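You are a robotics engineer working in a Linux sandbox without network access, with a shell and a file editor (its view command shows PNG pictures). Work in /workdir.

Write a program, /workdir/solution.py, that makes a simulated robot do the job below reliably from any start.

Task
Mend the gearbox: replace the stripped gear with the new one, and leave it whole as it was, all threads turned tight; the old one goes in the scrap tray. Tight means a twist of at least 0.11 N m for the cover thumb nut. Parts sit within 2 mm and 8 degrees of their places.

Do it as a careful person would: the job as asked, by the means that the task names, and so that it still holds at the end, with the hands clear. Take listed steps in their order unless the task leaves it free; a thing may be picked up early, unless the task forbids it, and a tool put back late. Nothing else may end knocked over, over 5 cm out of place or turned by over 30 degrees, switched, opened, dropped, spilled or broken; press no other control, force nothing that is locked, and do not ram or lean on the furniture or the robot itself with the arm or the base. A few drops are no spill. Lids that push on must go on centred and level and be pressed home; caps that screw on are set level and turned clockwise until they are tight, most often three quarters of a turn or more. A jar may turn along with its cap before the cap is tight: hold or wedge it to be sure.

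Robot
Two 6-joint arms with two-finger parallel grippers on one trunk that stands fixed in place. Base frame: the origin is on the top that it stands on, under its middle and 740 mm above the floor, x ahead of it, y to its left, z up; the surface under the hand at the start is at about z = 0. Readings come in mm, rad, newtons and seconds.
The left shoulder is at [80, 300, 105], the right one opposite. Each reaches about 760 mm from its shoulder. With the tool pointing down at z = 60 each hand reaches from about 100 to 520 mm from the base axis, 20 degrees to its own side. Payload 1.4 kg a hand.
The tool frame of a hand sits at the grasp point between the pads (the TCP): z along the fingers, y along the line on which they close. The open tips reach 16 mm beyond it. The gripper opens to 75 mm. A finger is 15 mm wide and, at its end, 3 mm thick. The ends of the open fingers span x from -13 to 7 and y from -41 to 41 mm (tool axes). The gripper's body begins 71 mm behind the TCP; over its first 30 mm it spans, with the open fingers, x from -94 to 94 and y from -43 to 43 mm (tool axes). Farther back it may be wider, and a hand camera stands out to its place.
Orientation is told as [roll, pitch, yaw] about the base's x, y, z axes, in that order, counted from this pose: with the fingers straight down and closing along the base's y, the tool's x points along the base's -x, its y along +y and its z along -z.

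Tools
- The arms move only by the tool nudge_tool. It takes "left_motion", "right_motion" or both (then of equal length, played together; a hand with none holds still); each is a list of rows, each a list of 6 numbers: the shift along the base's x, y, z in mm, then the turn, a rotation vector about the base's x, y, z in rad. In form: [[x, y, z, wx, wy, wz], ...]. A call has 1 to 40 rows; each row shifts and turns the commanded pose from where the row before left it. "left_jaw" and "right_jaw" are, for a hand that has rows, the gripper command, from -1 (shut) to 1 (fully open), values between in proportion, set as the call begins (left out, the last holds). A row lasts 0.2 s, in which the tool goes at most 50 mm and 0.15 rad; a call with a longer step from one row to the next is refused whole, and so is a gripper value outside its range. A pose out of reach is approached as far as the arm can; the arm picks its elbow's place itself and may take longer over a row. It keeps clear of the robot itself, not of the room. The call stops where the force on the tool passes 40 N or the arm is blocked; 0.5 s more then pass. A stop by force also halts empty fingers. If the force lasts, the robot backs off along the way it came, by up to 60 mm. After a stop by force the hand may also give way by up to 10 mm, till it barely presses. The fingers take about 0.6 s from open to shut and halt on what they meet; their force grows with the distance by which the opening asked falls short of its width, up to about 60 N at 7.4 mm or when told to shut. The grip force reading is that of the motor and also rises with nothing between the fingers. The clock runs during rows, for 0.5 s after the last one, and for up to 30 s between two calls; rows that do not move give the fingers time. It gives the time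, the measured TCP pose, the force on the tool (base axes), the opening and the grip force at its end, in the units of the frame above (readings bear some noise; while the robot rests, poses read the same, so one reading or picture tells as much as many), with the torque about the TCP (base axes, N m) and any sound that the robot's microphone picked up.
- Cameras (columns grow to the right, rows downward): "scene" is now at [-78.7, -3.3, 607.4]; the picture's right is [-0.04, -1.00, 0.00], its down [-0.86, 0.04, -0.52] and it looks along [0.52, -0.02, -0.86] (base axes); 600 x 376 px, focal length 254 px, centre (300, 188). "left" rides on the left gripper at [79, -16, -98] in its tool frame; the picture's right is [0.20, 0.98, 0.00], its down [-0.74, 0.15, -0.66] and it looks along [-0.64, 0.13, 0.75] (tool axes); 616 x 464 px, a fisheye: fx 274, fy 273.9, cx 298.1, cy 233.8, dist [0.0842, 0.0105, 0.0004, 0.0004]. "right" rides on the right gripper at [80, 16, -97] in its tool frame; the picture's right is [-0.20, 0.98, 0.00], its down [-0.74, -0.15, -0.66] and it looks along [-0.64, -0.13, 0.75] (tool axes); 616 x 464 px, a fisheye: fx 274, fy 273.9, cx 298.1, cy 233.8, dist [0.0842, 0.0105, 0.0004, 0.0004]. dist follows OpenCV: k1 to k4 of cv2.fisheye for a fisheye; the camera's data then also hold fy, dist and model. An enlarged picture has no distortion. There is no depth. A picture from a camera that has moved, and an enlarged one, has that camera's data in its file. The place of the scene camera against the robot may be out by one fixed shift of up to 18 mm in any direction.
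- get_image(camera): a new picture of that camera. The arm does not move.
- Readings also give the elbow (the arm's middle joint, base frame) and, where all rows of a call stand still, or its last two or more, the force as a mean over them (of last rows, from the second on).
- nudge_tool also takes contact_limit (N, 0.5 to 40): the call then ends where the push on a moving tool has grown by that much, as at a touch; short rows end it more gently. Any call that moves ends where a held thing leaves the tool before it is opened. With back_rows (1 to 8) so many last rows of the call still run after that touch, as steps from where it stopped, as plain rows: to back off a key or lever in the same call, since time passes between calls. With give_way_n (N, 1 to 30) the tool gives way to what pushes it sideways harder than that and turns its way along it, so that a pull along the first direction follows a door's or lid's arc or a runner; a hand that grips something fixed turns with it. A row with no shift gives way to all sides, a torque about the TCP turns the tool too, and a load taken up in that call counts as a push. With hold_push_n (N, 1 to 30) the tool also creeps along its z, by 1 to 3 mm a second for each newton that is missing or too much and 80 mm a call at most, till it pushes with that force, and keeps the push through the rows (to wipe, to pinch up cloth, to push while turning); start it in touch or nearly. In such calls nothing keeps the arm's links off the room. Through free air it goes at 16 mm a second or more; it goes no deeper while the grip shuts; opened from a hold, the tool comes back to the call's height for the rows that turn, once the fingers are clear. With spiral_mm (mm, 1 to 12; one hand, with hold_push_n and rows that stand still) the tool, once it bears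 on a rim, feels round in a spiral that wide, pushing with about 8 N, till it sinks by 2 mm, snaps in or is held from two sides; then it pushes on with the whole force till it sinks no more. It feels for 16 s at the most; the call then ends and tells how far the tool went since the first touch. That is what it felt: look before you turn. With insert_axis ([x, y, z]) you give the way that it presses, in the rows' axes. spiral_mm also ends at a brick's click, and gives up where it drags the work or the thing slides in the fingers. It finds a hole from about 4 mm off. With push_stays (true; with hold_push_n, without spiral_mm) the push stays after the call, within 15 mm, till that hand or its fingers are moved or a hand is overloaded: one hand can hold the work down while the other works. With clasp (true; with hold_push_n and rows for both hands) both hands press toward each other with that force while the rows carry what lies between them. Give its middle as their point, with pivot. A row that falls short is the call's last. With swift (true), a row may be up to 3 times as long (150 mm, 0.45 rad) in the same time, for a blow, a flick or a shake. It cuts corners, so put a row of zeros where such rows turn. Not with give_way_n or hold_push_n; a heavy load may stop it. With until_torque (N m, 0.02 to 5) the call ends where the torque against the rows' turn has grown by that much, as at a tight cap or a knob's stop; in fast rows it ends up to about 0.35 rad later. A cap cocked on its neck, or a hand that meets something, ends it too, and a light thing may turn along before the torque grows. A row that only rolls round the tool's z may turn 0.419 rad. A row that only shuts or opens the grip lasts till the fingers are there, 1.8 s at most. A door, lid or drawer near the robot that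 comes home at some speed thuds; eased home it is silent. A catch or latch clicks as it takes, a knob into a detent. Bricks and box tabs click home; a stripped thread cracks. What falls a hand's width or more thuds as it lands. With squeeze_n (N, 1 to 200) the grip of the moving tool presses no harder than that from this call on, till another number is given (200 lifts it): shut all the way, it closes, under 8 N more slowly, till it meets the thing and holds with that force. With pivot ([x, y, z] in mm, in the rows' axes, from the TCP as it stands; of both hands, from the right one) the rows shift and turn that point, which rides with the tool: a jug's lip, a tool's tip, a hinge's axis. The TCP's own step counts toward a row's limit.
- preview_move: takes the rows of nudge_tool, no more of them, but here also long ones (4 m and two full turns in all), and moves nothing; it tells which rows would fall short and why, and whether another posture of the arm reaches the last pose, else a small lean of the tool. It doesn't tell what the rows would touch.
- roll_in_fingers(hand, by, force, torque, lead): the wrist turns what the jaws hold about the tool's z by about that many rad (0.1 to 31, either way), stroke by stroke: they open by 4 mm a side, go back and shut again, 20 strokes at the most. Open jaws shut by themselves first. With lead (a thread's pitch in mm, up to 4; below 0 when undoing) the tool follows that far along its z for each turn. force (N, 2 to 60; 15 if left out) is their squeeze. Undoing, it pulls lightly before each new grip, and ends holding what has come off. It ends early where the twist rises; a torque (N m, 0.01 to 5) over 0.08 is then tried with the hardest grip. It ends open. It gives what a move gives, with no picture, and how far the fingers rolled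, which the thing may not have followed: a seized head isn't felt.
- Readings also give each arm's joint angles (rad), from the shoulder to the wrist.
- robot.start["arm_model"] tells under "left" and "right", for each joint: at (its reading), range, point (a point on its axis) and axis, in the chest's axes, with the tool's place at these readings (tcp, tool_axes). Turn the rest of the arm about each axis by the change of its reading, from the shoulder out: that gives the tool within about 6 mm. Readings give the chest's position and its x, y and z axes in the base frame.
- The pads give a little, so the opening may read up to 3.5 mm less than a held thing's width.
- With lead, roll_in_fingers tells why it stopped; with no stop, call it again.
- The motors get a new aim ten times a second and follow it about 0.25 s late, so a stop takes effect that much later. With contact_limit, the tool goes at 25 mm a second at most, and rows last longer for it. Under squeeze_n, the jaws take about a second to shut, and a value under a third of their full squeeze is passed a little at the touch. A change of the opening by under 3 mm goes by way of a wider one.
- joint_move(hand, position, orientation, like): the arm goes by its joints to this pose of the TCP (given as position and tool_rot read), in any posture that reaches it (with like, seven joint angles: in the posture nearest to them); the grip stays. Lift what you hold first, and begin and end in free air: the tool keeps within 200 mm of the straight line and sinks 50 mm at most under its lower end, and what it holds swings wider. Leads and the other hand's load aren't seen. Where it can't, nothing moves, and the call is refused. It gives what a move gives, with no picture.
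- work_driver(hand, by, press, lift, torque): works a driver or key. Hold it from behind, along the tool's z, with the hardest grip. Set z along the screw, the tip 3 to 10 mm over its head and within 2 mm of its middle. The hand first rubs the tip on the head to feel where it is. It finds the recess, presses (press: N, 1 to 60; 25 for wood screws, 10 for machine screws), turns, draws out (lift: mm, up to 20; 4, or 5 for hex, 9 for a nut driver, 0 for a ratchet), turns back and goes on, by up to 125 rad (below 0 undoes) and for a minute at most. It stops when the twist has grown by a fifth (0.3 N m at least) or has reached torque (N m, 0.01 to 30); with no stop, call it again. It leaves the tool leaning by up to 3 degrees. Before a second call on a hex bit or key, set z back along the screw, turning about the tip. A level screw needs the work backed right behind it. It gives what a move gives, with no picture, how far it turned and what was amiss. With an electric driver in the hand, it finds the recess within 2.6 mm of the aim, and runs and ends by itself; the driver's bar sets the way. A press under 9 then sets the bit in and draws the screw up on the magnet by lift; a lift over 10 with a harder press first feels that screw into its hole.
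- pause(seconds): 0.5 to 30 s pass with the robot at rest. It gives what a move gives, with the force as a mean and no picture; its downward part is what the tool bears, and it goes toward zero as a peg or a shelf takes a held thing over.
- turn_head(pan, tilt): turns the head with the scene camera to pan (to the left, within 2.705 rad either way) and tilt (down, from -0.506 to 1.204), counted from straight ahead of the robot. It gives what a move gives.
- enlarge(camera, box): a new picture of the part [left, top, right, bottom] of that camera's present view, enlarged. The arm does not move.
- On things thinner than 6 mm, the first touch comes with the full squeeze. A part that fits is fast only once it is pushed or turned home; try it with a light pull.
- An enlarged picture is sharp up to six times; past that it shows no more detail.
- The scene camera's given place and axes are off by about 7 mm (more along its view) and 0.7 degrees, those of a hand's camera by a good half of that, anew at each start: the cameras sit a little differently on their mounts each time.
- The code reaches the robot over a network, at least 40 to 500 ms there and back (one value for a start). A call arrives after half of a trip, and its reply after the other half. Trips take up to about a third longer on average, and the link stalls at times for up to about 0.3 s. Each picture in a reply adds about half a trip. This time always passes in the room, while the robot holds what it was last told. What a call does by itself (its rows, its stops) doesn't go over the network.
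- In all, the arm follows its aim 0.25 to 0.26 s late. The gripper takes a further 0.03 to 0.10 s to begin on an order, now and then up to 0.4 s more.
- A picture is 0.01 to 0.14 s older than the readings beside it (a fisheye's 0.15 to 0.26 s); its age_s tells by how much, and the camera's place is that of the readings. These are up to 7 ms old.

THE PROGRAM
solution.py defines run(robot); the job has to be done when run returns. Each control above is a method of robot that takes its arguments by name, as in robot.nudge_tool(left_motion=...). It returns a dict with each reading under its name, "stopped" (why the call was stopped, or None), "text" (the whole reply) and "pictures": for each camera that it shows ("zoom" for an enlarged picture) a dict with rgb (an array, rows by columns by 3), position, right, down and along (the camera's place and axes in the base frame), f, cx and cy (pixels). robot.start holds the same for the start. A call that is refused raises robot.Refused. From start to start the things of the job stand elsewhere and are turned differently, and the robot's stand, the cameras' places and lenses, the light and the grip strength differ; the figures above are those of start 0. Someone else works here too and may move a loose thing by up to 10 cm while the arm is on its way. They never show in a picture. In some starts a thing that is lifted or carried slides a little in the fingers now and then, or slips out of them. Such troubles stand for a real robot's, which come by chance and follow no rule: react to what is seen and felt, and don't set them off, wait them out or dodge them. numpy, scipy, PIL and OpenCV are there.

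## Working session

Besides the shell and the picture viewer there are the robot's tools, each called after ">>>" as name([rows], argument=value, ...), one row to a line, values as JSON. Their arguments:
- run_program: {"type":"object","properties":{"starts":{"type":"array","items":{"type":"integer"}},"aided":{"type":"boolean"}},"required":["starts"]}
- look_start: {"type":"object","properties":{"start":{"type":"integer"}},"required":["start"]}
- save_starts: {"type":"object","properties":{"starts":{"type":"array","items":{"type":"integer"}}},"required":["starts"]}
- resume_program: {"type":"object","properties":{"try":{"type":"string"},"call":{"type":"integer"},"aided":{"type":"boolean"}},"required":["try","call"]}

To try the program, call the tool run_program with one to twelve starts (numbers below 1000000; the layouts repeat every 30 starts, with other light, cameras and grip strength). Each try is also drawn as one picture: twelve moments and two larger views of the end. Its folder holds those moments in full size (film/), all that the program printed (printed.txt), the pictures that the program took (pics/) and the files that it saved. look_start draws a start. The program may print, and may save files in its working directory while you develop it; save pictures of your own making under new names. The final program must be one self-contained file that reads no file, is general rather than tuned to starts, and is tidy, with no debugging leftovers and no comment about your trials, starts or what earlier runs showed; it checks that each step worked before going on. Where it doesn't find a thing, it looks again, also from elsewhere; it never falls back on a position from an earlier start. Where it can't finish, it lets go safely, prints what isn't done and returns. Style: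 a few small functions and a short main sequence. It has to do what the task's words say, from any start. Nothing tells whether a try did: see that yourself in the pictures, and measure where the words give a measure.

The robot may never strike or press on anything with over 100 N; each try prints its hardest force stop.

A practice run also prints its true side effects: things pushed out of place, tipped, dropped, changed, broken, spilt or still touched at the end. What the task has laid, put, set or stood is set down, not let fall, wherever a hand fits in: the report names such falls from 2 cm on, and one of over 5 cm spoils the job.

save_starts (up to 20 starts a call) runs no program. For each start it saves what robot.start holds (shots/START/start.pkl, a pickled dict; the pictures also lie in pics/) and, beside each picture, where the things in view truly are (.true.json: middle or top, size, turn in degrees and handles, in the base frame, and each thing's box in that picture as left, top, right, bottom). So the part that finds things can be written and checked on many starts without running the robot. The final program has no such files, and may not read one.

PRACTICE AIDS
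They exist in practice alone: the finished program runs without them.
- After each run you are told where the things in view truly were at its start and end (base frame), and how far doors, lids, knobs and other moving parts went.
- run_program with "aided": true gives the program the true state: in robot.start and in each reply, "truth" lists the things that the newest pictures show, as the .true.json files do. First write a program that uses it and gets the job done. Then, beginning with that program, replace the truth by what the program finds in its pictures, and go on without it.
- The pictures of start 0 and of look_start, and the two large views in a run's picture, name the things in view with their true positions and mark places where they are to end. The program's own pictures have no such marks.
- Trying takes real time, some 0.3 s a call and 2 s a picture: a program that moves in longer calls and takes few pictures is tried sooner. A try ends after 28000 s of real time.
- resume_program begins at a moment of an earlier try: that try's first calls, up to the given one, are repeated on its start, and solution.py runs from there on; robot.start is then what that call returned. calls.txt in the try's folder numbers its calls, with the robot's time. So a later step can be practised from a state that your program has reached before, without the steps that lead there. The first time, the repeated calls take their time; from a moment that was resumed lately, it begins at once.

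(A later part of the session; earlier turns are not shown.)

```bash
cd /workdir; ls; ls runs | tail -20; wc -l src/* exp.py tools/*; cat build.sh; cat src/10_geometry.py src/20_vision.py
```

```text
build.sh
exp.py
pics
runs
shots
solution.py
src
start0
tools
view
002_start1
004_start6
005_start0
006_start0
007_start0
008_start1
008_start3
008_start4
008_start7
009_start3
009_start4
010_start0
011_start0
012_start0
013_start0
014_start0
015_start0
016_start0
   65 src/10_geometry.py
  207 src/20_vision.py
   60 src/30_models.py
  176 src/40_arm.py
   39 src/50_sight.py
   79 exp.py
   31 tools/ba.py
   31 tools/ba0.py
   50 tools/dev.py
   49 tools/devrun.py
   20 tools/e1.py
   24 tools/e2.py
   41 tools/f1.py
   55 tools/f2.py
   24 tools/f3.py
   19 tools/f4.py
   32 tools/f5.py
   44 tools/kin.py
   43 tools/lib0.py
    5 tools/m.py
   31 tools/m1.py
   34 tools/m2.py
   21 tools/m3.py
   28 tools/m4.py
   10 tools/m5.py
   14 tools/m6.py
   26 tools/m7.py
   15 tools/mont.py
   12 tools/survey.py
 1285 total
#!/bin/bash
# usage: build.sh [checkpoint.pkl]
cat src/[1-5]*.py tools/devrun.py > solution.py
if [ -n "$1" ]; then echo "BLOB='$(base64 -w0 $1)'" >> solution.py; else echo "BLOB=None" >> solution.py; fi
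cat exp.py >> solution.py
python3 -c "import ast;ast.parse(open('solution.py').read())"
from functools import cached_property

import cv2
import numpy as np
from scipy.optimize import least_squares
from scipy.spatial.transform import Rotation

# ---------------------------------------------------------------- poses (4 x 4, mm and rad)

X, Y, Z = np.eye(3)
DOWN = np.diag([-1.0, 1.0, -1.0])
LEVER = 100.0                                   # mm that weigh as much as one rad


def pose(position=(0, 0, 0), axes=np.eye(3)):
    T = np.eye(4)
    T[:3, :3], T[:3, 3] = axes, position
    return T


def turn(vector):
    return cv2.Rodrigues(np.array(vector, float))[0]


def twist(six):
    return pose(six[:3], turn(six[3:]))


def inverse(T):
    return pose(-T[:3, :3].T @ T[:3, 3], T[:3, :3].T)


def carry(T, points):
    return np.asarray(points, float) @ T[:3, :3].T + T[:3, 3]


def step_between(A, B):
    """Shift and rotation vector, in the outer frame, that take pose A to pose B."""
    return np.r_[B[:3, 3] - A[:3, 3], Rotation.from_matrix(B[:3, :3] @ A[:3, :3].T).as_rotvec()]


def stepped(T, six):
    return pose(T[:3, 3] + six[:3], turn(six[3:]) @ T[:3, :3])


def unit(v):
    v = np.asarray(v, float)
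    return v / np.maximum(np.linalg.norm(v, axis=-1, keepdims=True), 1e-9)


def length(v):
    return np.linalg.norm(v, axis=-1)


def yaw_of(T):
    return np.arctan2(-T[0, 1], T[1, 1])


def tilt_of(T):
    return np.arccos(np.clip(T[2, 2], -1, 1))


def wrapped(angle, period=2 * np.pi):
    return (angle + period / 2) % period - period / 2


# ---------------------------------------------------------------- pictures and edge fitting

# Mixes of red, green and blue that rise from the inside of an outline to its outside.
DARK, BRIGHT = np.full(3, 1 / 3), np.full(3, -1 / 3)
NOT_GREEN, BRASS, BLUE = np.array([-1.0, 1, 0]), np.array([-0.7, 0, 0.7]), np.array([1.0, 0, -1])


class Picture:
    """A camera's picture; `read` is the camera's pose as the robot reads it."""

    cast = np.zeros(2)                          # the light's tint, as logs of green over red and over blue

    def __init__(self, data):
        self.rgb = np.asarray(data["rgb"], np.float32)
        axes = Rotation.from_matrix(np.column_stack([data["right"], data["down"], data["along"]]))
        self.read = pose(data["position"], axes.as_matrix())
        self.focal = np.array([data["f"], data.get("fy", data["f"])])
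        self.centre = np.array([data["cx"], data["cy"]]) - 0.5
        self.dist = data["dist"] if data.get("model") == "fisheye" else None
        self.size = np.array(self.rgb.shape[1::-1])

    def bent(self, angle):
        return angle * np.polyval([*self.dist[::-1], 1], angle ** 2)

    def pixel(self, q):
        """Pixels of points given in the camera's frame."""
        q = np.asarray(q, float)
        if self.dist is None:
            return q[..., :2] / np.maximum(q[..., 2:], 1e-3) * self.focal + self.centre
        angle = np.arctan2(length(q[..., :2]), q[..., 2])
        return unit(q[..., :2]) * self.bent(angle)[..., None] * self.focal + self.centre

    def ray(self, pixel):
        """Unit rays, in the camera's frame, through pixels."""
        flat = (np.asarray(pixel, float) - self.centre) / self.focal
        angle = np.arctan(length(flat))
        if self.dist is not None:
            angles = np.linspace(0, 1.8, 400)
            angle = np.interp(length(flat), self.bent(angles), angles)
        return np.concatenate([unit(flat) * np.sin(angle)[..., None], np.cos(angle)[..., None]], -1)

    def holds(self, pixel, margin=2):
        return np.all((pixel >= margin) & (pixel < self.size - 1 - margin), -1)

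    @cached_property
    def tint(self):
        smooth = np.log(cv2.GaussianBlur(self.rgb, (0, 0), 0.8) + 6)
        return smooth[..., 1:2] - smooth[..., ::2]

    def coloured(self, colour):
        """The mask of one colour: mat (the green bench), other, brass, red or glare."""
        over_red, over_blue = (self.tint - self.cast).transpose(2, 0, 1)
        mat = (over_red > 0.12) & (np.abs(over_blue - 0.1) < 0.2)
        return {"mat": mat, "other": ~mat, "brass": (over_blue > 0.5) & (over_red > -0.9),
                "red": (over_red < -0.5) & (over_blue < 0.3), "glare": self.rgb[..., :2].min(2) > 240}[colour]

    def covered_by(self, T, *bodies, grown=0):
        """The mask of convex bodies, given by their points in the frame T."""
        mask = np.zeros(self.rgb.shape[:2], np.uint8)
        for points in bodies:
            pixels = self.pixel(carry(T, points)).clip(-5000, 5000).astype(np.int32)
            cv2.fillConvexPoly(mask, cv2.convexHull(pixels), 1)
        return cv2.distanceTransform(1 - mask, cv2.DIST_L2, 3) <= grown

    def sample(self, pixel, image=None):
        """Interpolated values at pixels."""
        image = self.rgb if image is None else np.asarray(image, np.float32)
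        flat = np.asarray(pixel, np.float32).reshape(-1, 2)
        grid = np.resize(flat, (len(flat) // 1024 + 1, 1024, 2))
        values = cv2.remap(image, grid, None, cv2.INTER_LINEAR, borderMode=cv2.BORDER_REPLICATE)
        return values.reshape(-1, *image.shape[2:])[:len(flat)].reshape(*np.shape(pixel)[:-1], *image.shape[2:])


def edges(points, tangents, outward, mix):
    """Edge samples as rows: point, tangent, outward direction, colour mix."""
    return np.hstack(np.broadcast_arrays(points, tangents, outward, mix)).astype(float)


def line(a, b, outward, mix, spacing=2.5):
    a, b = np.asarray(a, float), np.asarray(b, float)
    count = max(2, int(length(b - a) / spacing))
    share = (np.arange(count)[:, None] + 0.5) / count
    return edges(a + share * (b - a), unit(b - a), outward, mix)


def circle(centre, radius, mix, count=24):
    angle = np.arange(count) * 2 * np.pi / count
    radial = np.column_stack([np.cos(angle), np.sin(angle), 0 * angle])
    return edges(np.add(centre, radius * radial), np.cross(Z, radial), radial, mix)


def rectangle(half_x, half_y, z, mix, spacing=2.5):
    sides = []
    for s in (-1, 1):
        sides.append(line((s * half_x, 1.5 - half_y, z), (s * half_x, half_y - 1.5, z), s * X, mix, spacing))
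        sides.append(line((1.5 - half_x, s * half_y, z), (half_x - 1.5, s * half_y, z), s * Y, mix, spacing))
    return np.vstack(sides)


def box_contour(half_x, half_y, low, high, eye, mix):
    """The upper and upright edges that bound a box as seen from `eye`."""
    top = rectangle(half_x, half_y, high, mix)
    parts = [top[np.sum((eye - top[:, :3]) * top[:, 6:9], 1) < 0]]
    for sx in (-1, 1):
        for sy in (-1, 1):
            if (sx * eye[0] > half_x) != (sy * eye[1] > half_y):
                x, y = sx * half_x, sy * half_y
                parts.append(line((x, y, low + 1), (x, y, high - 1), unit((sx, sy, 0)), mix))
    return np.vstack(parts)


def flanks(centre, radius, low, high, eye, mix, spacing=1.5):
    """The two lines that bound an upright cylinder as seen from `eye`."""
    side = unit(np.cross(Z, np.r_[eye[:2] - centre[:2], 0] + 1e-6))
    feet = [np.r_[centre[:2], 0] + s * radius * side for s in (-1, 1)]
    return np.vstack([line(f + low * Z, f + high * Z, s * side, mix, spacing) for f, s in zip(feet, (-1, 1))])


def behind_box(points, eye, low, high):
    """Which points an axis-aligned box hides from `eye`."""
    way = eye - points + 1e-9
    near, far = np.sort([(low - points) / way, (high - points) / way], 0)
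    enter, leave = np.maximum(near.max(1), 0), np.minimum(far.min(1), 1)
    return (leave - enter) * length(way) > 0.6


def find_edges(picture, T, rows, reach):
    """Search across each edge sample. Returns pixels, normals, offsets to the best edge, strengths."""
    at = picture.pixel(carry(T, rows[:, :3]))
    along = unit(picture.pixel(carry(T, rows[:, :3] + 0.1 * rows[:, 3:6])) - at)
    out = picture.pixel(carry(T, rows[:, :3] + 0.1 * rows[:, 6:9])) - at
    normal = along[:, ::-1] * (1, -1)
    normal *= np.where(np.sum(normal * out, 1) < 0, -1, 1)[:, None]
    steps = np.arange(-reach - 1, reach + 1.1, 0.5)
    grid = at[:, None] + steps[:, None] * normal[:, None]
    colour = sum(picture.sample(grid + k * along[:, None]) for k in (-1, 0, 1)) / 3
    profile = np.einsum("nsc,nc->ns", colour, rows[:, 9:])
    rise = profile[:, 4:] - profile[:, :-4]
    offsets = steps[2:-2]
    peak = (rise[:, 1:-1] >= rise[:, :-2]) & (rise[:, 1:-1] > rise[:, 2:])
    merit = np.where(peak, np.sqrt(np.maximum(rise[:, 1:-1], 0)) * np.exp(-0.5 * (offsets[1:-1] / reach) ** 2), 0)
    index, best = np.arange(len(rows)), merit.argmax(1) + 1
    before, here, after = (rise[index, best + k] for k in (-1, 0, 1))
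    fine = np.clip(0.25 * (before - after) / np.minimum(before - 2 * here + after, -1e-6), -0.25, 0.25)
    return at, normal, offsets[best] + fine, np.where(merit.max(1) > 0, here, 0)


def fit_outline(picture, T, outline, spread, reaches=(6, 4, 2.5, 2, 1.5), hidden=None):
    """Refine the pose T of a thing in the camera's frame, so that its outline lies on the picture's edges.

    `outline(eye)` gives the edge samples; `spread` is how far T may be off, in the thing's own axes;
    `hidden` masks pixels that show something else. Returns the pose and the share of matched samples.
    """
    spread, total, share = np.asarray(spread, float), np.zeros(6), 0.0
    for reach in reaches:
        rows = outline(inverse(T)[:3, 3])
        at = picture.pixel(carry(T, rows[:, :3]))
        seen = picture.holds(at, 3)
        if hidden is not None:
            seen &= picture.sample(at, hidden) == 0
        rows = rows[seen]
        if len(rows) < 8:
            return T, 0.0
        at, normal, offset, strength = find_edges(picture, T, rows, reach)
        slopes = np.column_stack([np.sum((picture.pixel(carry(T @ twist(1e-4 * e), rows[:, :3])) - at) * normal, 1)
                                  for e in np.eye(6)]) / 1e-4 * spread
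        trust, change = np.clip((strength - 4) / 12, 0, 1), np.zeros(6)
        for width in (reach, 0.5 * reach, 0.35 * reach, 0.35 * reach):
            weight = trust / (1 + ((offset - slopes @ change) / width) ** 2) ** 2 / (0.5 * reach) ** 2
            change = np.linalg.solve(slopes.T * weight @ slopes + np.eye(6), slopes.T * weight @ offset - total)
        total += change
        T = T @ twist(change * spread)
        share = np.mean(trust * (np.abs(offset - slopes @ change) < 1.0))
    return T, share



COMPASS = np.column_stack([np.cos(np.arange(36) * np.pi / 18), np.sin(np.arange(36) * np.pi / 18)])


def fit_hull(picture, mask, T, points, spread, hidden):
    """Refine the pose T of a thing, so that its `points` reach as far as its `mask` in every direction.

    Returns the pose and the misfit: the mean miss in mm, with a share for straying from T.
    """
    contours = cv2.findContours(mask.astype(np.uint8), cv2.RETR_EXTERNAL, cv2.CHAIN_APPROX_SIMPLE)[0]
    if not contours:
        return T, np.inf
    extent = (np.vstack(contours)[:, 0] @ COMPASS.T).max(0) + 0.5
    spread, total, hidden = np.asarray(spread, float), np.zeros(6), hidden.astype(np.float32)
    per_pixel = length(T[:3, 3]) * length(np.diff(picture.ray(picture.pixel(T[:3, 3]) + [(0, 0), (0.7, 0.7)]), axis=0))[0]
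    for width in (4, 2, 1, 0.6, 0.4, 0.3, 0.3):
        pixels = picture.pixel(carry(T, points))
        outermost = (pixels @ COMPASS.T).argmax(0)
        at = pixels[outermost]
        seen = picture.holds(at) & (picture.sample(at, hidden) == 0)
        if seen.sum() < 8:
            return T, np.inf
        miss = (extent - np.sum(at * COMPASS, 1)) * per_pixel
        slopes = np.column_stack([np.sum((picture.pixel(carry(T @ twist(1e-4 * e), points[outermost])) - at) * COMPASS, 1)
                                  for e in np.eye(6)]) / 1e-4 * spread * per_pixel
        weight = seen / (1 + (miss / width) ** 2) / width ** 2
        change = np.linalg.solve(slopes.T * weight @ slopes + np.eye(6), slopes.T * weight @ miss - total)
        total += change
        T = T @ twist(change * spread)
    return T, np.abs(miss - slopes @ change)[seen].mean() + 0.02 * total @ total
```

```bash
cd /workdir; cat src/30_models.py src/40_arm.py src/50_sight.py
```

```text
# ---------------------------------------------------------------- shapes
# The gearbox's frame: origin on the bench under the cover's middle, y along the row of gears, z up.

STUDS = np.array([[0, -42.0, 0], [0, 42.0, 0]])
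OUTPUT_PIN = np.array([0, -20.0, 0])
COVER_HALF, COVER_TOP, DECK = (19.0, 49.0), 80.5, 47.0
NUT_RADIUS, NUT_HEIGHT = 8.0, 14.0
TIP = 16.5                                      # how far the fingertips reach beyond the TCP


def finger_outline(gap):
    """Both fingers' contours in the tool's frame, seen with the jaws wide apart."""
    def finger(s):
        def at(x, thickness, z):
            return x, s * (gap / 2 + thickness), z
        return np.vstack([line(at(6.5, 0.5, 16), at(6.5, 2, 16), Z, DARK, 0.4),
                          line(at(6.5, 2.4, 14.5), at(6.5, 6.85, -9), s * Y, DARK, 1.5),
                          line(at(6.5, 7.8, -12.5), at(6.5, 15.2, -30), s * Y, DARK, 1.5),
                          line(at(4, 0, 16.8), at(-3.5, 0, 16.7), Z, DARK, 1.5),
                          line(at(-6.1, 0, 15), at(-20.7, 0, -2), -X, DARK, 1.5)])
    return np.vstack([finger(-1), finger(1)])


def finger_mask(picture, tool, gap):
    """The pixels that the fingers and the gripper's body may cover; `tool` is given in the camera's frame."""
    lower = [(7.5, -1, 17.5), (7.5, 3, 17.5), (-5.5, -1, 17.5), (-5.5, 3, 17.5), (7.5, 8, -11), (7.5, -1, -11), (-30, -1, -11)]
    upper = lower[4:] + [(7.5, 30, -58), (7.5, -1, -58), (-68, -1, -58)]
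    fingers = [(np.array(part) + (0, gap / 2, 0)) * (1, s, 1) for s in (-1, 1) for part in (lower, upper)]
    return picture.covered_by(tool, *fingers, [(x, y, z) for x in (-90, 9) for y in (-70, 0, 70) for z in (-56, -75)])


def rings(*sizes):
    """Points on level circles, each given by its radius and height."""
    return np.vstack([circle(height * Z, radius, DARK, 48)[:, :3] for radius, height in sizes])


def corners(half_x, half_y, low, high):
    return np.array([(x, y, z) for x in (-half_x, half_x) for y in (-half_y, half_y) for z in (low, high)], float)


def gearbox_outline(eye, covered=True):
    """The edges of the gearbox that can be seen from `eye`."""
    top = COVER_TOP if covered else DECK
    parts = [rectangle(34.85, 74.8, 4.9, NOT_GREEN), rectangle(18.05, 64.05, 26.8, DARK), rectangle(*COVER_HALF, 38.3, BLUE)]
    if covered:
        parts += [box_contour(*COVER_HALF, 39, top, eye, DARK), circle(OUTPUT_PIN + COVER_TOP * Z, 9, BRIGHT)]
    else:
        parts += [rectangle(16.75, 46.8, 48, -BLUE)] + [flanks(stud, 2, 50, 82, eye, BRIGHT) for stud in STUDS]
    for sx in (-1, 1):
        for sy in (-1, 1):
            parts += [circle((27 * sx, 68 * sy, 8), 1.37, DARK, 8), circle((10 * sx, 58 * sy, 30), 1.03, DARK, 8),
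                      circle((10 * sx, 58 * sy, 30), 2.39, BRIGHT, 8)]
    rows = np.vstack(parts)
    blocks = [((-19, -49, 5), (19, 49, top - 0.1)), ((-17.5, -63.5, 5), (17.5, 63.5, 26.5))]
    if covered:
        blocks += [(stud + (-8, -8, COVER_TOP), stud + (8, 8, COVER_TOP + NUT_HEIGHT)) for stud in STUDS]
    hidden = np.any([behind_box(rows[:, :3], eye, np.array(low), np.array(high)) for low, high in blocks], 0)
    return rows[~hidden]


# ---------------------------------------------------------------- the arm

JOINTS = [0, 1, 3, 4, 5, 6]
STICK = np.radians([0.33, 0.55, 0.45, 0.38, 0.35, 0.42])    # how far each joint trails its command
WEIGHT = np.r_[1, 1, 1, LEVER, LEVER, LEVER]
WIDE_VIEW = [150, 20, 450, 290]


class Trouble(Exception):
    """A step could not be done."""


class Arm:
    """One arm, moved by true poses of its tool in the gearbox's frame.

    The readings are off by centimetres and degrees, so the arm learns its joints' offsets and the
    gearbox's place from pictures of the gearbox, and its camera's place from its own fingertips.
    """

    def __init__(self, robot, hand):
        self.robot, self.hand = robot, hand
        model, chest = robot.start["arm_model"][hand], np.array(robot.start["chest position"])
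        self.zero = np.array(model["at"])[JOINTS]
        self.limits = np.array(model["range"])[JOINTS]
        self.points = np.array(model["point"])[JOINTS] + chest
        self.axes = unit(np.array(model["axis"])[JOINTS])
        self.home = pose(model["tcp"] + chest, Rotation.from_matrix(np.array(model["tool_axes"]).T).as_matrix())
        self.q, self.lead, self.doubt = self.zero, np.zeros(6), np.full(6, 3.0)
        self.take(robot.start)
        self.camera = inverse(self.read) @ Picture(robot.start["pictures"][hand]).read
        self.bench, self.offsets, self.rest, self.sightings = np.eye(4), np.zeros(6), np.zeros(6), []
        self.first_bench = self.bench

    def chain(self, q):
        """The tool's pose in the base frame at joint angles q, and its Jacobian."""
        T, axes, points = np.eye(4), [], []
        for axis, point, angle in zip(self.axes, self.points, q - self.zero):
            axes.append(T[:3, :3] @ axis)
            points.append(carry(T, point))
            R = turn(axis * angle)
            T = T @ pose(point - R @ point, R)
        T = T @ self.home
        return T, np.hstack([np.cross(axes, T[:3, 3] - points), axes]).T

    def angles(self, T, q):
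        """The joint angles near q that put the tool at T (base frame), and how far they miss it."""
        for _ in range(60):
            here, jacobian = self.chain(q)
            miss, jacobian = step_between(here, T) * WEIGHT, jacobian * WEIGHT[:, None]
            if length(miss) < 0.005:
                break
            change = np.linalg.solve(jacobian.T @ jacobian + 10 * np.eye(6), jacobian.T @ miss)
            q = q + change * min(1, 0.4 / np.abs(change).max())
        return q, length(miss)

    def take(self, reply):
        self.reply = reply
        reading = {key: reply[f"{self.hand}_{key}"] for key in ("position", "tool_rot", "joint angles")}
        self.read = pose(reading["position"], Rotation.from_euler("xyz", reading["tool_rot"]).as_matrix() @ DOWN)
        self.q = self.angles(self.read, np.array(reading["joint angles"])[JOINTS])[0]
        self.gap = reply[f"{self.hand}_finger_gap"]
        self.force = np.array(reply.get(f"{self.hand}_mean force", reply[f"{self.hand}_force"]))
        self.torque = np.array(reply[f"{self.hand}_torque"])

    @property
    def tool(self):
        return inverse(self.bench) @ self.chain(self.q + self.offsets + self.rest)[0]

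    def aim(self, T):
        """The joint readings at which the tool truly is at T."""
        slip = self.offsets + self.rest
        q = self.angles(self.bench @ T, self.q + slip)[0] - slip
        return np.clip(wrapped(q - self.limits.mean(1)) + self.limits.mean(1), *(self.limits + (0.03, -0.03)).T)

    def margin(self, T):
        """How far (rad) the joints stay from their ends at T; below zero it is out of reach."""
        slip = self.offsets + self.rest
        q, miss = self.angles(self.bench @ T, self.zero)
        q = q - slip
        return -1.0 if miss > 0.5 else min((q - self.limits[:, 0]).min(), (self.limits[:, 1] - q).min())

    def sighted(self, tool):
        """Learn from a picture that the tool is at this pose now."""
        self.sightings = [s for s in self.sightings if length(s[0] - self.q) > 0.12][-24:] + [(self.q, tool)]

        def misfit(x):
            bench = self.first_bench @ twist(x[:6])
            misses = [step_between(bench @ T, self.chain(q + x[6:])[0]) / np.repeat([1.0, 0.004], 3) for q, T in self.sightings]
            return np.concatenate(misses + [x / np.r_[25, 25, 4, 0.02, 0.02, 0.1, np.full(6, 0.035)]])

        start = np.r_[np.zeros(6), self.offsets]
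        x = least_squares(misfit, start, x_scale=np.r_[WEIGHT[::-1], np.ones(6)], method="lm", max_nfev=40).x
        self.bench, self.offsets = self.first_bench @ twist(x[:6]), x[6:]
        self.rest = self.angles(self.bench @ tool, self.q + self.offsets)[0] - self.q - self.offsets

    def command(self, way, leads, jaw=None, squeeze=None, pace=30.0, first=0, rest=1, free=True, **options):
        """Move through the joint readings in `way`, the command ahead of each by its lead."""
        start, poses, last = self.q, [self.chain(self.q + self.lead)[0]], self.q
        for q, lead in zip(way, leads):
            pieces = int(abs(q - last)[-1] / 1.5) + 1
            poses += [self.chain(last + (q - last) * (k + 1) / pieces + lead)[0] for k in range(pieces)]
            last = q
        rows = [np.zeros(6)] * first
        for A, B in zip(poses, poses[1:]):
            step = step_between(A, B)
            count = int(max(length(step[:3]) / pace, length(step[3:]) / (0.3 if options.get("swift") else 0.14))) + 1
            rows += [step / count] * count
        rows += [np.zeros(6)] * rest
        if jaw is not None:
            options[f"{self.hand}_jaw"] = float(np.clip(jaw / 37.5 - 1, -1, 1))
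        if squeeze is not None:
            options["squeeze_n"] = float(squeeze)
        for row in range(0, len(rows), 40):
            self.take(self.robot.nudge_tool(**{f"{self.hand}_motion": np.array(rows[row:row + 40]).tolist()}, **options))
            if self.reply["stopped"] or "hold_push_n" in options or any("out of reach" in key for key in self.reply):
                self.lead, self.doubt = np.zeros(6), np.full(6, 10.0)
                return
        self.lead = way[-1] + leads[-1] - self.q
        if free:
            self.revise_lead(self.q - start, leads[-1])

    def revise_lead(self, moved, wanted):
        """In free air no joint trails its command by more than its friction, and a moving one by just that."""
        sliding = (moved * np.sign(wanted) > 0.003)
        excess = self.lead - np.where(sliding, np.sign(wanted) * STICK, np.clip(self.lead, -STICK, STICK))
        self.doubt = self.doubt + 0.1
        gain = np.where(excess != 0, self.doubt / (self.doubt + 1), 0)
        self.lead, self.doubt = self.lead - gain * excess, self.doubt * (1 - gain)

    def move(self, *targets, **options):
        """Go through the targets along straight lines, allowing for the joints' friction."""
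        way = np.array([self.q] + [self.aim(T) for T in targets])
        needed = np.diff(way, axis=0)
        leads = np.clip(needed / 0.001, -1, 1) * STICK
        self.command([self.q, *way[1:]], [leads[0], *leads], **options)

    def settle(self, target, within=0.5, tries=4):
        """Creep to the target by the readings; each joint that sticks is pressed a little harder."""
        for _ in range(tries):
            if length(step_between(self.tool, target) * WEIGHT * (1, 1, 0.6, 0.6, 0.6, 0.3)) < within:
                return
            needed = self.aim(target) - self.q
            sense = np.sign(needed) * (np.abs(needed) > 0.0005)
            lead = sense * np.clip(sense * self.lead, 0.8 * STICK, 2.2 * STICK)
            self.command([self.q + needed], [np.where(sense == 0, 0.5 * self.lead, lead)])

    def jaws(self, opening, squeeze=None, rest=4):
        self.command([self.q], [self.lead], jaw=opening, squeeze=squeeze, rest=rest, free=False)

    def picture(self, box=None):
        """A picture from the hand's camera, enlarged to `box` if one is given."""
        if box is None:
            return Picture(self.robot.get_image(camera=self.hand)["pictures"][self.hand])
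        return Picture(self.robot.enlarge(camera=self.hand, box=[int(v) for v in box])["pictures"]["zoom"])

    def calibrate(self, picture):
        """Find the camera's place on the hand from the open fingers."""
        rows, reaches = finger_outline(self.gap), np.array([4, 3, 2, 1.2, 0.8, 0.6, 0.5]) * picture.focal[0] / 130
        fits = [fit_outline(picture, inverse(self.camera) @ pose((x, y, 0)), lambda eye: rows, [4] * 3 + [0.004] * 3, reaches)
                for x in (-5, 0, 5) for y in (-4, 4)]
        tool, share = max(fits, key=lambda fit: fit[1])
        if share > 0.65:
            self.camera = inverse(tool)
        return share > 0.65


def upright(point, yaw, along=(0, 0, 0), lean=0.0):
    """The tool's pose, fingers down, that puts the tool's point `along` at `point`."""
    axes = turn(yaw * Z) @ turn(-lean * Y) @ DOWN
    return pose(np.asarray(point, float) - axes @ along, axes)


def raised(T, height):
    return pose(T[:3, 3] + height * Z, T[:3, :3])


# ---------------------------------------------------------------- finding things


def blobs(mask, least):
    """Centres and areas of the patches of a mask."""
    count, _, stats, centres = cv2.connectedComponentsWithStats(mask.astype(np.uint8))
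    return [(centres[i], stats[i, cv2.CC_STAT_AREA]) for i in range(1, count) if stats[i, cv2.CC_STAT_AREA] >= least]


def brass_mask(picture):
    r, g, b = cv2.GaussianBlur(picture.rgb, (0, 0), 0.7).transpose(2, 0, 1) + 1
    return (b < 0.58 * g) & (g > 0.55 * r) & (g < 1.1 * r) & (r > 35)


def on_level(picture, camera, pixel, height):
    """Where the rays through pixels meet the level plane at this height."""
    rays = picture.ray(pixel) @ camera[:3, :3].T
    return camera[:3, 3] + rays * ((height - camera[2, 3]) / np.minimum(rays[..., 2:], -0.02))


def find_gearbox(picture, camera, hidden=None):
    """Find the closed gearbox by its two nuts. Returns its pose in the camera's frame and the fit's quality."""
    best, spots = (None, 0.0), [on_level(picture, camera, centre, 90) for centre, _ in blobs(brass_mask(picture), 12)]
    for a in spots:
        for b in spots:
            span = b - a
            if not 60 < length(span) < 115 or span[1] < 0.7 * length(span):
                continue
            middle = camera[:3, 3] + ((a + b) / 2 - camera[:3, 3]) * 84 / length(span)
            between = picture.pixel(carry(inverse(camera), a + np.outer([0.5, 0.6, 0.7], span) - 8 * Z))
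            if picture.sample(between).mean() > 120:
                continue
            for tilt in [(x, y, 0) for x in (-0.07, 0, 0.07) for y in (-0.07, 0, 0.07)]:
                T = inverse(camera) @ pose(middle, turn(Z * np.arctan2(-span[0], span[1])) @ turn(tilt)) @ pose(-91 * Z)
                fit = fit_outline(picture, T, gearbox_outline, [9, 9, 6, 0.08, 0.08, 0.05], (14, 10, 6, 4, 2.5, 2, 1.5), hidden)
                best = max(best, fit, key=lambda f: f[1])
    return best
```

```bash
cd /workdir; cat exp.py tools/devrun.py tools/dev.py tools/m.py tools/m7.py
```

```text
def look(a,covered=True,box=WIDE_VIEW):
    p=a.picture(box);before=a.tool
    hidden=finger_mask(p,inverse(a.camera),a.gap)
    T,sh=fit_outline(p,inverse(a.tool@a.camera),lambda e:gearbox_outline(e,covered),[3,3,3,.015,.015,.015],(10,6,4,2.5,2,1.5),hidden)
    if sh>.4:a.sighted(inverse(T)@inverse(a.camera))
    note('look',round(sh,2),deg(step_between(before,a.tool)));return p
def servo(a,T,covered=True,within=.6,n=3):
    for i in range(n):
        a.settle(T);look(a,covered)
        e=step_between(T,a.tool);note(' err',deg(e))
        if length(e[:2])<within and abs(e[2])<1: break
def begin(robot):
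    a=Arm(robot,'right');c=np.array(robot.things('gear cover')[0][1])*[1,1,0]
    a.move(upright(c+[0,-90,145],np.pi/2),jaw=75)
    p=a.picture(WIDE_VIEW);note(a.calibrate(p))
    cam=a.tool@a.camera;T,sh=find_gearbox(p,cam,finger_mask(p,inverse(a.camera),a.gap));note('lock',sh)
    G=cam@T;a.first_bench=pose(G[:3,3]*[1,1,0],turn(Z*yaw_of(G)));a.sighted(inverse(T)@inverse(a.camera));state(a)
    return a
GX=1.0
def unscrew(a,nut,y0,y1):
    robot=a.robot;z=87.0
    at=lambda z,yaw:upright(nut+z*Z,np.radians(yaw),(GX,0,TIP))
    sweep=lambda z,a0,a1,dz=0:[at(z+dz*k,a0+(a1-a0)*k) for k in np.linspace(0,1,7)[1:]]
    a.move(at(z+16,y1),jaw=28);look(a)
    a.move(at(z+16,(y0+y1)/2));look(a);a.move(at(z+16,y0));look(a)
    for i in range(30):
        a.move(at(z,y0));a.settle(at(z,y0),1.0,2)
        if i%2==0: look(a);note(robot.things('nut'))
        state(a,'at')
        a.jaws(0,20,rest=1)
        a.move(*sweep(z,y0,y1,.5));state(a,'turned');z0=a.tool[2,3]
        a.move(raised(a.tool,7));state(a,'pulled')
        if a.tool[2,3]-z0>3.5: return i
        z+=.45
        a.move(at(z,y1),jaw=28,rest=3)
        a.move(*sweep(z,y1,y0)[:-1])




def put(a,xy,yaw,h,opening=28,up=95,cov=False):
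    at=lambda z:upright(np.r_[xy,z],np.radians(yaw),(GX,0,TIP))
    a.move(at(a.tool[2,3]-TIP));a.move(at(h+25));a.move(at(h+6))
    a.move(at(h-3),pace=2,free=False);state(a,'down')
    a.move(a.tool,jaw=opening,rest=4,free=False);a.move(at(h+25));a.move(at(up))
def zoom_at(a,point,half):
    p=Picture(a.robot.get_image(camera='right')['pictures']['right']) if not hasattr(zoom_at,'p') else zoom_at.p
    zoom_at.p=p
    u=p.pixel(carry(inverse(a.tool@a.camera),point));return a.picture([u[0]-half,u[1]-half,u[0]+half,u[1]+half])
def grab(a,seat,h,opening=30):
    at=lambda z:upright(np.r_[seat[:2],z],np.pi/2,(GX,0,TIP))
    a.move(at(92),jaw=opening);look(a,False);a.move(at(h+8));a.move(at(h));servo(a,at(h),False,n=2)
    a.jaws(0,25);look(a,False);state(a,'grip');H=inverse(a.tool)@pose(seat);note('H',H[:3,3]);return H
def trials(a,H,seat,top):
    to=lambda dx,dy,z:pose(np.r_[seat[:2]+[dx,dy],z])@inverse(H)
    rep=lambda tag:note(tag,'part',(a.tool@H)[:3,3]-seat,'tilt',np.degrees((a.tool@H)[:2,2]),'F',a.force,'gap',a.gap,'lead',np.degrees(a.lead))
    def out():
        z=(a.tool@H)[2,3];a.move(to(0,0,(z+top)/2),to(0,0,top+5),pace=3,free=False);rep('  out')
    out()
    for dx,dy,how in [(0,0,'own'),(1,0,'own'),(0,-1.2,'own'),(-1.5,1,'own'),(0,2.5,'own'),(1.2,1,'spiral'),(-2,-1,'spiral')]:
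        note('TRIAL',dx,dy,how)
        a.move(to(dx,dy,top+2.5));a.settle(to(dx,dy,top+2.5));look(a,False);a.settle(to(dx,dy,top+2));look(a,False);rep(' above')
        if how=='own':
            a.move(to(dx,dy,top-3.5),pace=1,free=False);rep(' down')
            for r in (.7,1.4,2.1,3):
                if (a.tool@H)[2,3]<top-2.2: break
                a.move(*[to(dx+r*np.cos(t),dy+r*np.sin(t),top-4.5) for t in np.arange(13)*np.pi/6],free=False);rep(f' circle {r}')
            look(a,False);rep(' seen')
            if (a.tool@H)[2,3]<top-2.2:
                a.move(to(0,0,top-6),to(0,0,seat[2]-3),pace=2,free=False);rep(' seat')
        else:
            a.command([a.q],[a.lead],rest=3,hold_push_n=6,spiral_mm=4);rep(' spiral');note(a.reply['time_s'],a.reply['text'][:60])
        look(a,False);rep(' seen');zoom_at(a,carry(a.tool,(0,0,TIP)),55)
        out()
def run(robot):
    robot=Spy(robot);a,m=restore(robot,BLOB);_CALLS[0]=315;a.rest*=0;a.lead*=0;a.doubt=np.full(6,10.);a.take(robot.start);look(a,False)
    seat=np.array([0,-20,59.]);H=grab(a,seat,66)
    a.move(raised(a.tool,10),raised(a.tool,20),raised(a.tool,34),pace=4,free=False);put(a,(-72,15),90,7,30)
    seat=np.array([0,-1.3,55.]);H=grab(a,seat,61);trials(a,H,seat,71.)
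# development wrapper: records replies, pictures and checkpoints
import pickle as _pickle, time as _time, traceback as _tb
np.set_printoptions(precision=2,suppress=True,linewidth=200)
_NOTES=open('notes.txt','w')
_CALLS=[0]
_SPY=[None]
def note(*a):
    print(f'[{_CALLS[0]}]',*a,file=_NOTES,flush=True)
class Spy:
    def __init__(s,robot): s._r=robot;s.start=robot.start;s.Refused=robot.Refused;s.truth=robot.start.get('truth');_SPY[0]=s
    def __getattr__(s,name):
        def call(**kw):
            r=getattr(s._r,name)(**kw);_CALLS[0]+=1
            if r.get('truth') is not None: s.truth=r['truth']
            std=('stopped','text','time_s','truth','pictures','chest position','chest axes','head pan, tilt','arm_model')
            ex={k:v for k,v in r.items() if k not in std and not k.startswith(('left_','right_')) and 'joints allow' not in k}
            if name=='nudge_tool' and (ex or r['stopped']): note('   !!',r['stopped'],ex)
            s.last=r
            return r
        return call
    def things(s,*names):
        return [(t['name'],t['centre'],t['yaw'],t['tilt']) for t in s.truth or [] if 'centre' in t and 'tilt' in t and any(n in t['name'] for n in names)]
def deg(e): return np.r_[e[:3],np.degrees(e[3:])]
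def state(a,tag=''):
    T=a.tool;note(tag,'t',a.reply['time_s'],'p',T[:3,3],'rpy',np.degrees(Rotation.from_matrix(T[:3,:3]@DOWN).as_euler('xyz')),'F',a.force,'T',a.torque,'gap',a.gap,a.reply[a.hand+'_gripper_force'])
def save_state(name,obj): _pickle.dump(obj,open(name+'.pkl','wb'))
_SHOTS=open('shots.pkl','wb')
_picture=Arm.picture
def _logged_picture(a,*args,**kw):
    p=_picture(a,*args,**kw);d=dict(list(_SPY[0].last['pictures'].values())[-1]);d['rgb']=cv2.imencode('.png',np.asarray(d['rgb'],np.uint8))[1]
    _pickle.dump(dict(call=_CALLS[0],data=d,hand=a.hand,tool=a.tool,camera=a.camera,gap=a.gap,q=a.q,bench=a.bench,truth=_SPY[0].truth),_SHOTS);_SHOTS.flush()
    return p
Arm.picture=_logged_picture
def checkpoint(a,**more):
    d={k:v for k,v in a.__dict__.items() if k!='robot'};d['reply']={k:v for k,v in a.reply.items() if k!='pictures'}
    save_state(f'cp{_CALLS[0]}',(_CALLS[0],d,more));note('CHECKPOINT',list(more))
def restore(robot,blob):
    import base64
    n,d,more=_pickle.loads(base64.b64decode(blob));_CALLS[0]=n
    a=Arm.__new__(Arm);a.__dict__.update(d);a.robot=robot
    return a,more

_TAKES=open('takes.pkl','wb')
_command=Arm.command
def _logged_command(a,*args,**kw):
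    r=_command(a,*args,**kw)
    _pickle.dump(dict(call=_CALLS[0],t=a.reply['time_s'],q=a.q,lead=a.lead,F=a.force,T=a.torque,J=a.chain(a.q)[1],tool=a.tool,gap=a.gap,stopped=a.reply['stopped']),_TAKES);_TAKES.flush()
    return r
Arm.command=_logged_command
import glob, json, pickle, os, sys
import numpy as np, cv2
np.set_printoptions(precision=2,suppress=True,linewidth=220)
def load_src(g, upto='99'):
    for f in sorted(glob.glob('/workdir/src/*.py')):
        if os.path.basename(f)[:2]<=upto: exec(compile(open(f).read(),f,'exec'),g)
def loadpic(png):
    d=json.load(open(png[:-4]+'.json'));d['rgb']=cv2.imread(png)[...,::-1].copy();return d
def draw(pic,uvs,scale=2,crop=None):
    im=cv2.resize(pic.rgb[...,::-1].astype(np.uint8),None,fx=scale,fy=scale,interpolation=cv2.INTER_CUBIC)
    cols=[(0,0,255),(255,0,255),(0,255,255),(255,255,0),(0,255,0)]
    for k,uv in enumerate(uvs):
        for p in (np.asarray(uv).reshape(-1,2)+.5)*scale-.5:
            if np.all(np.abs(p)<1e4): cv2.circle(im,(int(p[0]*16),int(p[1]*16)),16,cols[k%5],-1,cv2.LINE_AA,4)
    if crop is not None: im=im[int(crop[1]*scale):int(crop[3]*scale),int(crop[0]*scale):int(crop[2]*scale)]
    return im
def grid(ims,cols,out='/workdir/view/a.png'):
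    h=max(i.shape[0] for i in ims);w=max(i.shape[1] for i in ims);rows=(len(ims)+cols-1)//cols
    m=np.zeros((h*rows,w*min(cols,len(ims)),3),np.uint8)
    for k,i in enumerate(ims): m[k//cols*h:k//cols*h+i.shape[0],k%cols*w:k%cols*w+i.shape[1]]=i
    cv2.imwrite(out,m)
def label(im,t):
    im=np.ascontiguousarray(im);cv2.putText(im,t,(4,16),0,.5,(0,0,255),1,cv2.LINE_AA);return im
def plot(series,w=280,h=220,title='',lines=False):
    im=np.full((h,w,3),255,np.uint8)
    xs=np.concatenate([np.ravel(s[0]) for s in series]);ys=np.concatenate([np.ravel(s[1]) for s in series])
    x0,x1,y0,y1=xs.min(),xs.max()+1e-9,ys.min(),ys.max()+1e-9
    f=lambda x,y:(int(10+(x-x0)/(x1-x0)*(w-20)),int(h-20-(y-y0)/(y1-y0)*(h-45)))
    if y0<0<y1: cv2.line(im,f(x0,0),f(x1,0),(200,200,200))
    if x0<0<x1: cv2.line(im,f(0,y0),f(0,y1),(200,200,200))
    for s,c in zip(series,[(0,0,220),(220,0,0),(0,150,0),(0,0,0),(200,0,200),(0,180,220)]):
        P=[f(x,y) for x,y in zip(*s)]
        for p in P: cv2.circle(im,p,2,c,-1)
        if lines:
            for p,q in zip(P,P[1:]): cv2.line(im,p,q,c)
    cv2.putText(im,f'{title} y[{y0:.2f},{y1:.2f}]',(3,14),0,.42,(0,0,0));cv2.putText(im,f'x[{x0:.2f},{x1:.2f}]',(3,h-4),0,.42,(0,0,0))
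    return im
def shots(run):
    out=[];f=open(glob.glob(f'/workdir/runs/{run}*/shots.pkl')[0],'rb')
    while True:
        try: s=pickle.load(f)
        except Exception: break
        s['data']['rgb']=cv2.imdecode(s['data']['rgb'],1);out.append(s)
    return out
def takes(run):
    out=[];f=open(glob.glob(f'/workdir/runs/{run}*/takes.pkl')[0],'rb')
    while True:
        try: out.append(pickle.load(f))
        except Exception: break
    return out
import sys;sys.path.insert(0,'/workdir/tools')
from dev import *
S=shots(sys.argv[1]);idx=[int(i) for i in sys.argv[4:]] or range(len(S));sc=float(sys.argv[3])
print(len(S),[s['call'] for s in S])
grid([label(cv2.resize(S[i]['data']['rgb'][...,::-1],None,fx=sc,fy=sc,interpolation=cv2.INTER_AREA if sc<1 else cv2.INTER_CUBIC),f"{i}:{S[i]['call']}") for i in idx],int(sys.argv[2]))
import sys;sys.path.insert(0,'/workdir/tools')
from dev import *
load_src(globals())
Picture.cast=np.array([-.02,-.03])
S=shots('015');S2=shots('013');S3=shots('016')
NUT=rings((7.6,0),(8.1,.6),(8.1,13.4),(7.6,14));GEAR=rings((13.2,0),(13.2,4),(6.9,14));OUT=rings((13.2,4),(6.5,14),(4,27.3))
ims=[]
def test(s,pts,col,P,spread=(4,4,4,.1,.1,1e-4)):
    p=Picture(s['data']);C=s['tool']@s['camera'];T=inverse(C)@P
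    hid=finger_mask(p,inverse(s['camera']),s['gap'])
    m=p.coloured(col)
    if col=='brass': m=m|p.coloured('glare')
    near=p.covered_by(T,pts,grown=4*p.focal[0]/length(T[:3,3]))
    m=cv2.morphologyEx((m&near&~hid).astype(np.uint8),cv2.MORPH_OPEN,np.ones((2,2)))
    F,e=fit_hull(p,m,T,pts,spread,hid);W=C@F
    print(s['call'],col,'pos',W[:3,3],'d',W[:3,3]-P[:3,3],'tilt',np.degrees(W[:2,2]),'e',round(e,2),'inhand',(inverse(s['tool'])@W)[:3,3])
    u=p.pixel(carry(F,pts));lo=u.min(0)-15;hi=u.max(0)+15;sc=300/(hi-lo).max()
    p.rgb[...,2]+=60*m;p.rgb=p.rgb.clip(0,255)
    ims.append(draw(p,[u],sc,(max(lo[0],0),max(lo[1],0),hi[0],hi[1])))
for i in (2,4,8,10,12): test(S2[i],NUT,'brass',pose((-79,-45,0)))
for i in (2,5,10): test(S2[i],GEAR,'brass',pose((-19,131,0)))
for i in (31,32,34): test(S[i],GEAR,'brass',pose((-19,131,0)))
for i in (36,37): test(S[i],GEAR,'brass',S[i]['tool']@pose((-2,0,17),DOWN))
for i in (10,11,29): test(S[i],OUT,'other',pose((-73,13,0)))
for i in (8,9): test(S[i],OUT,'other',S[i]['tool']@pose((.5,0,25),DOWN))
grid(ims,6)
```

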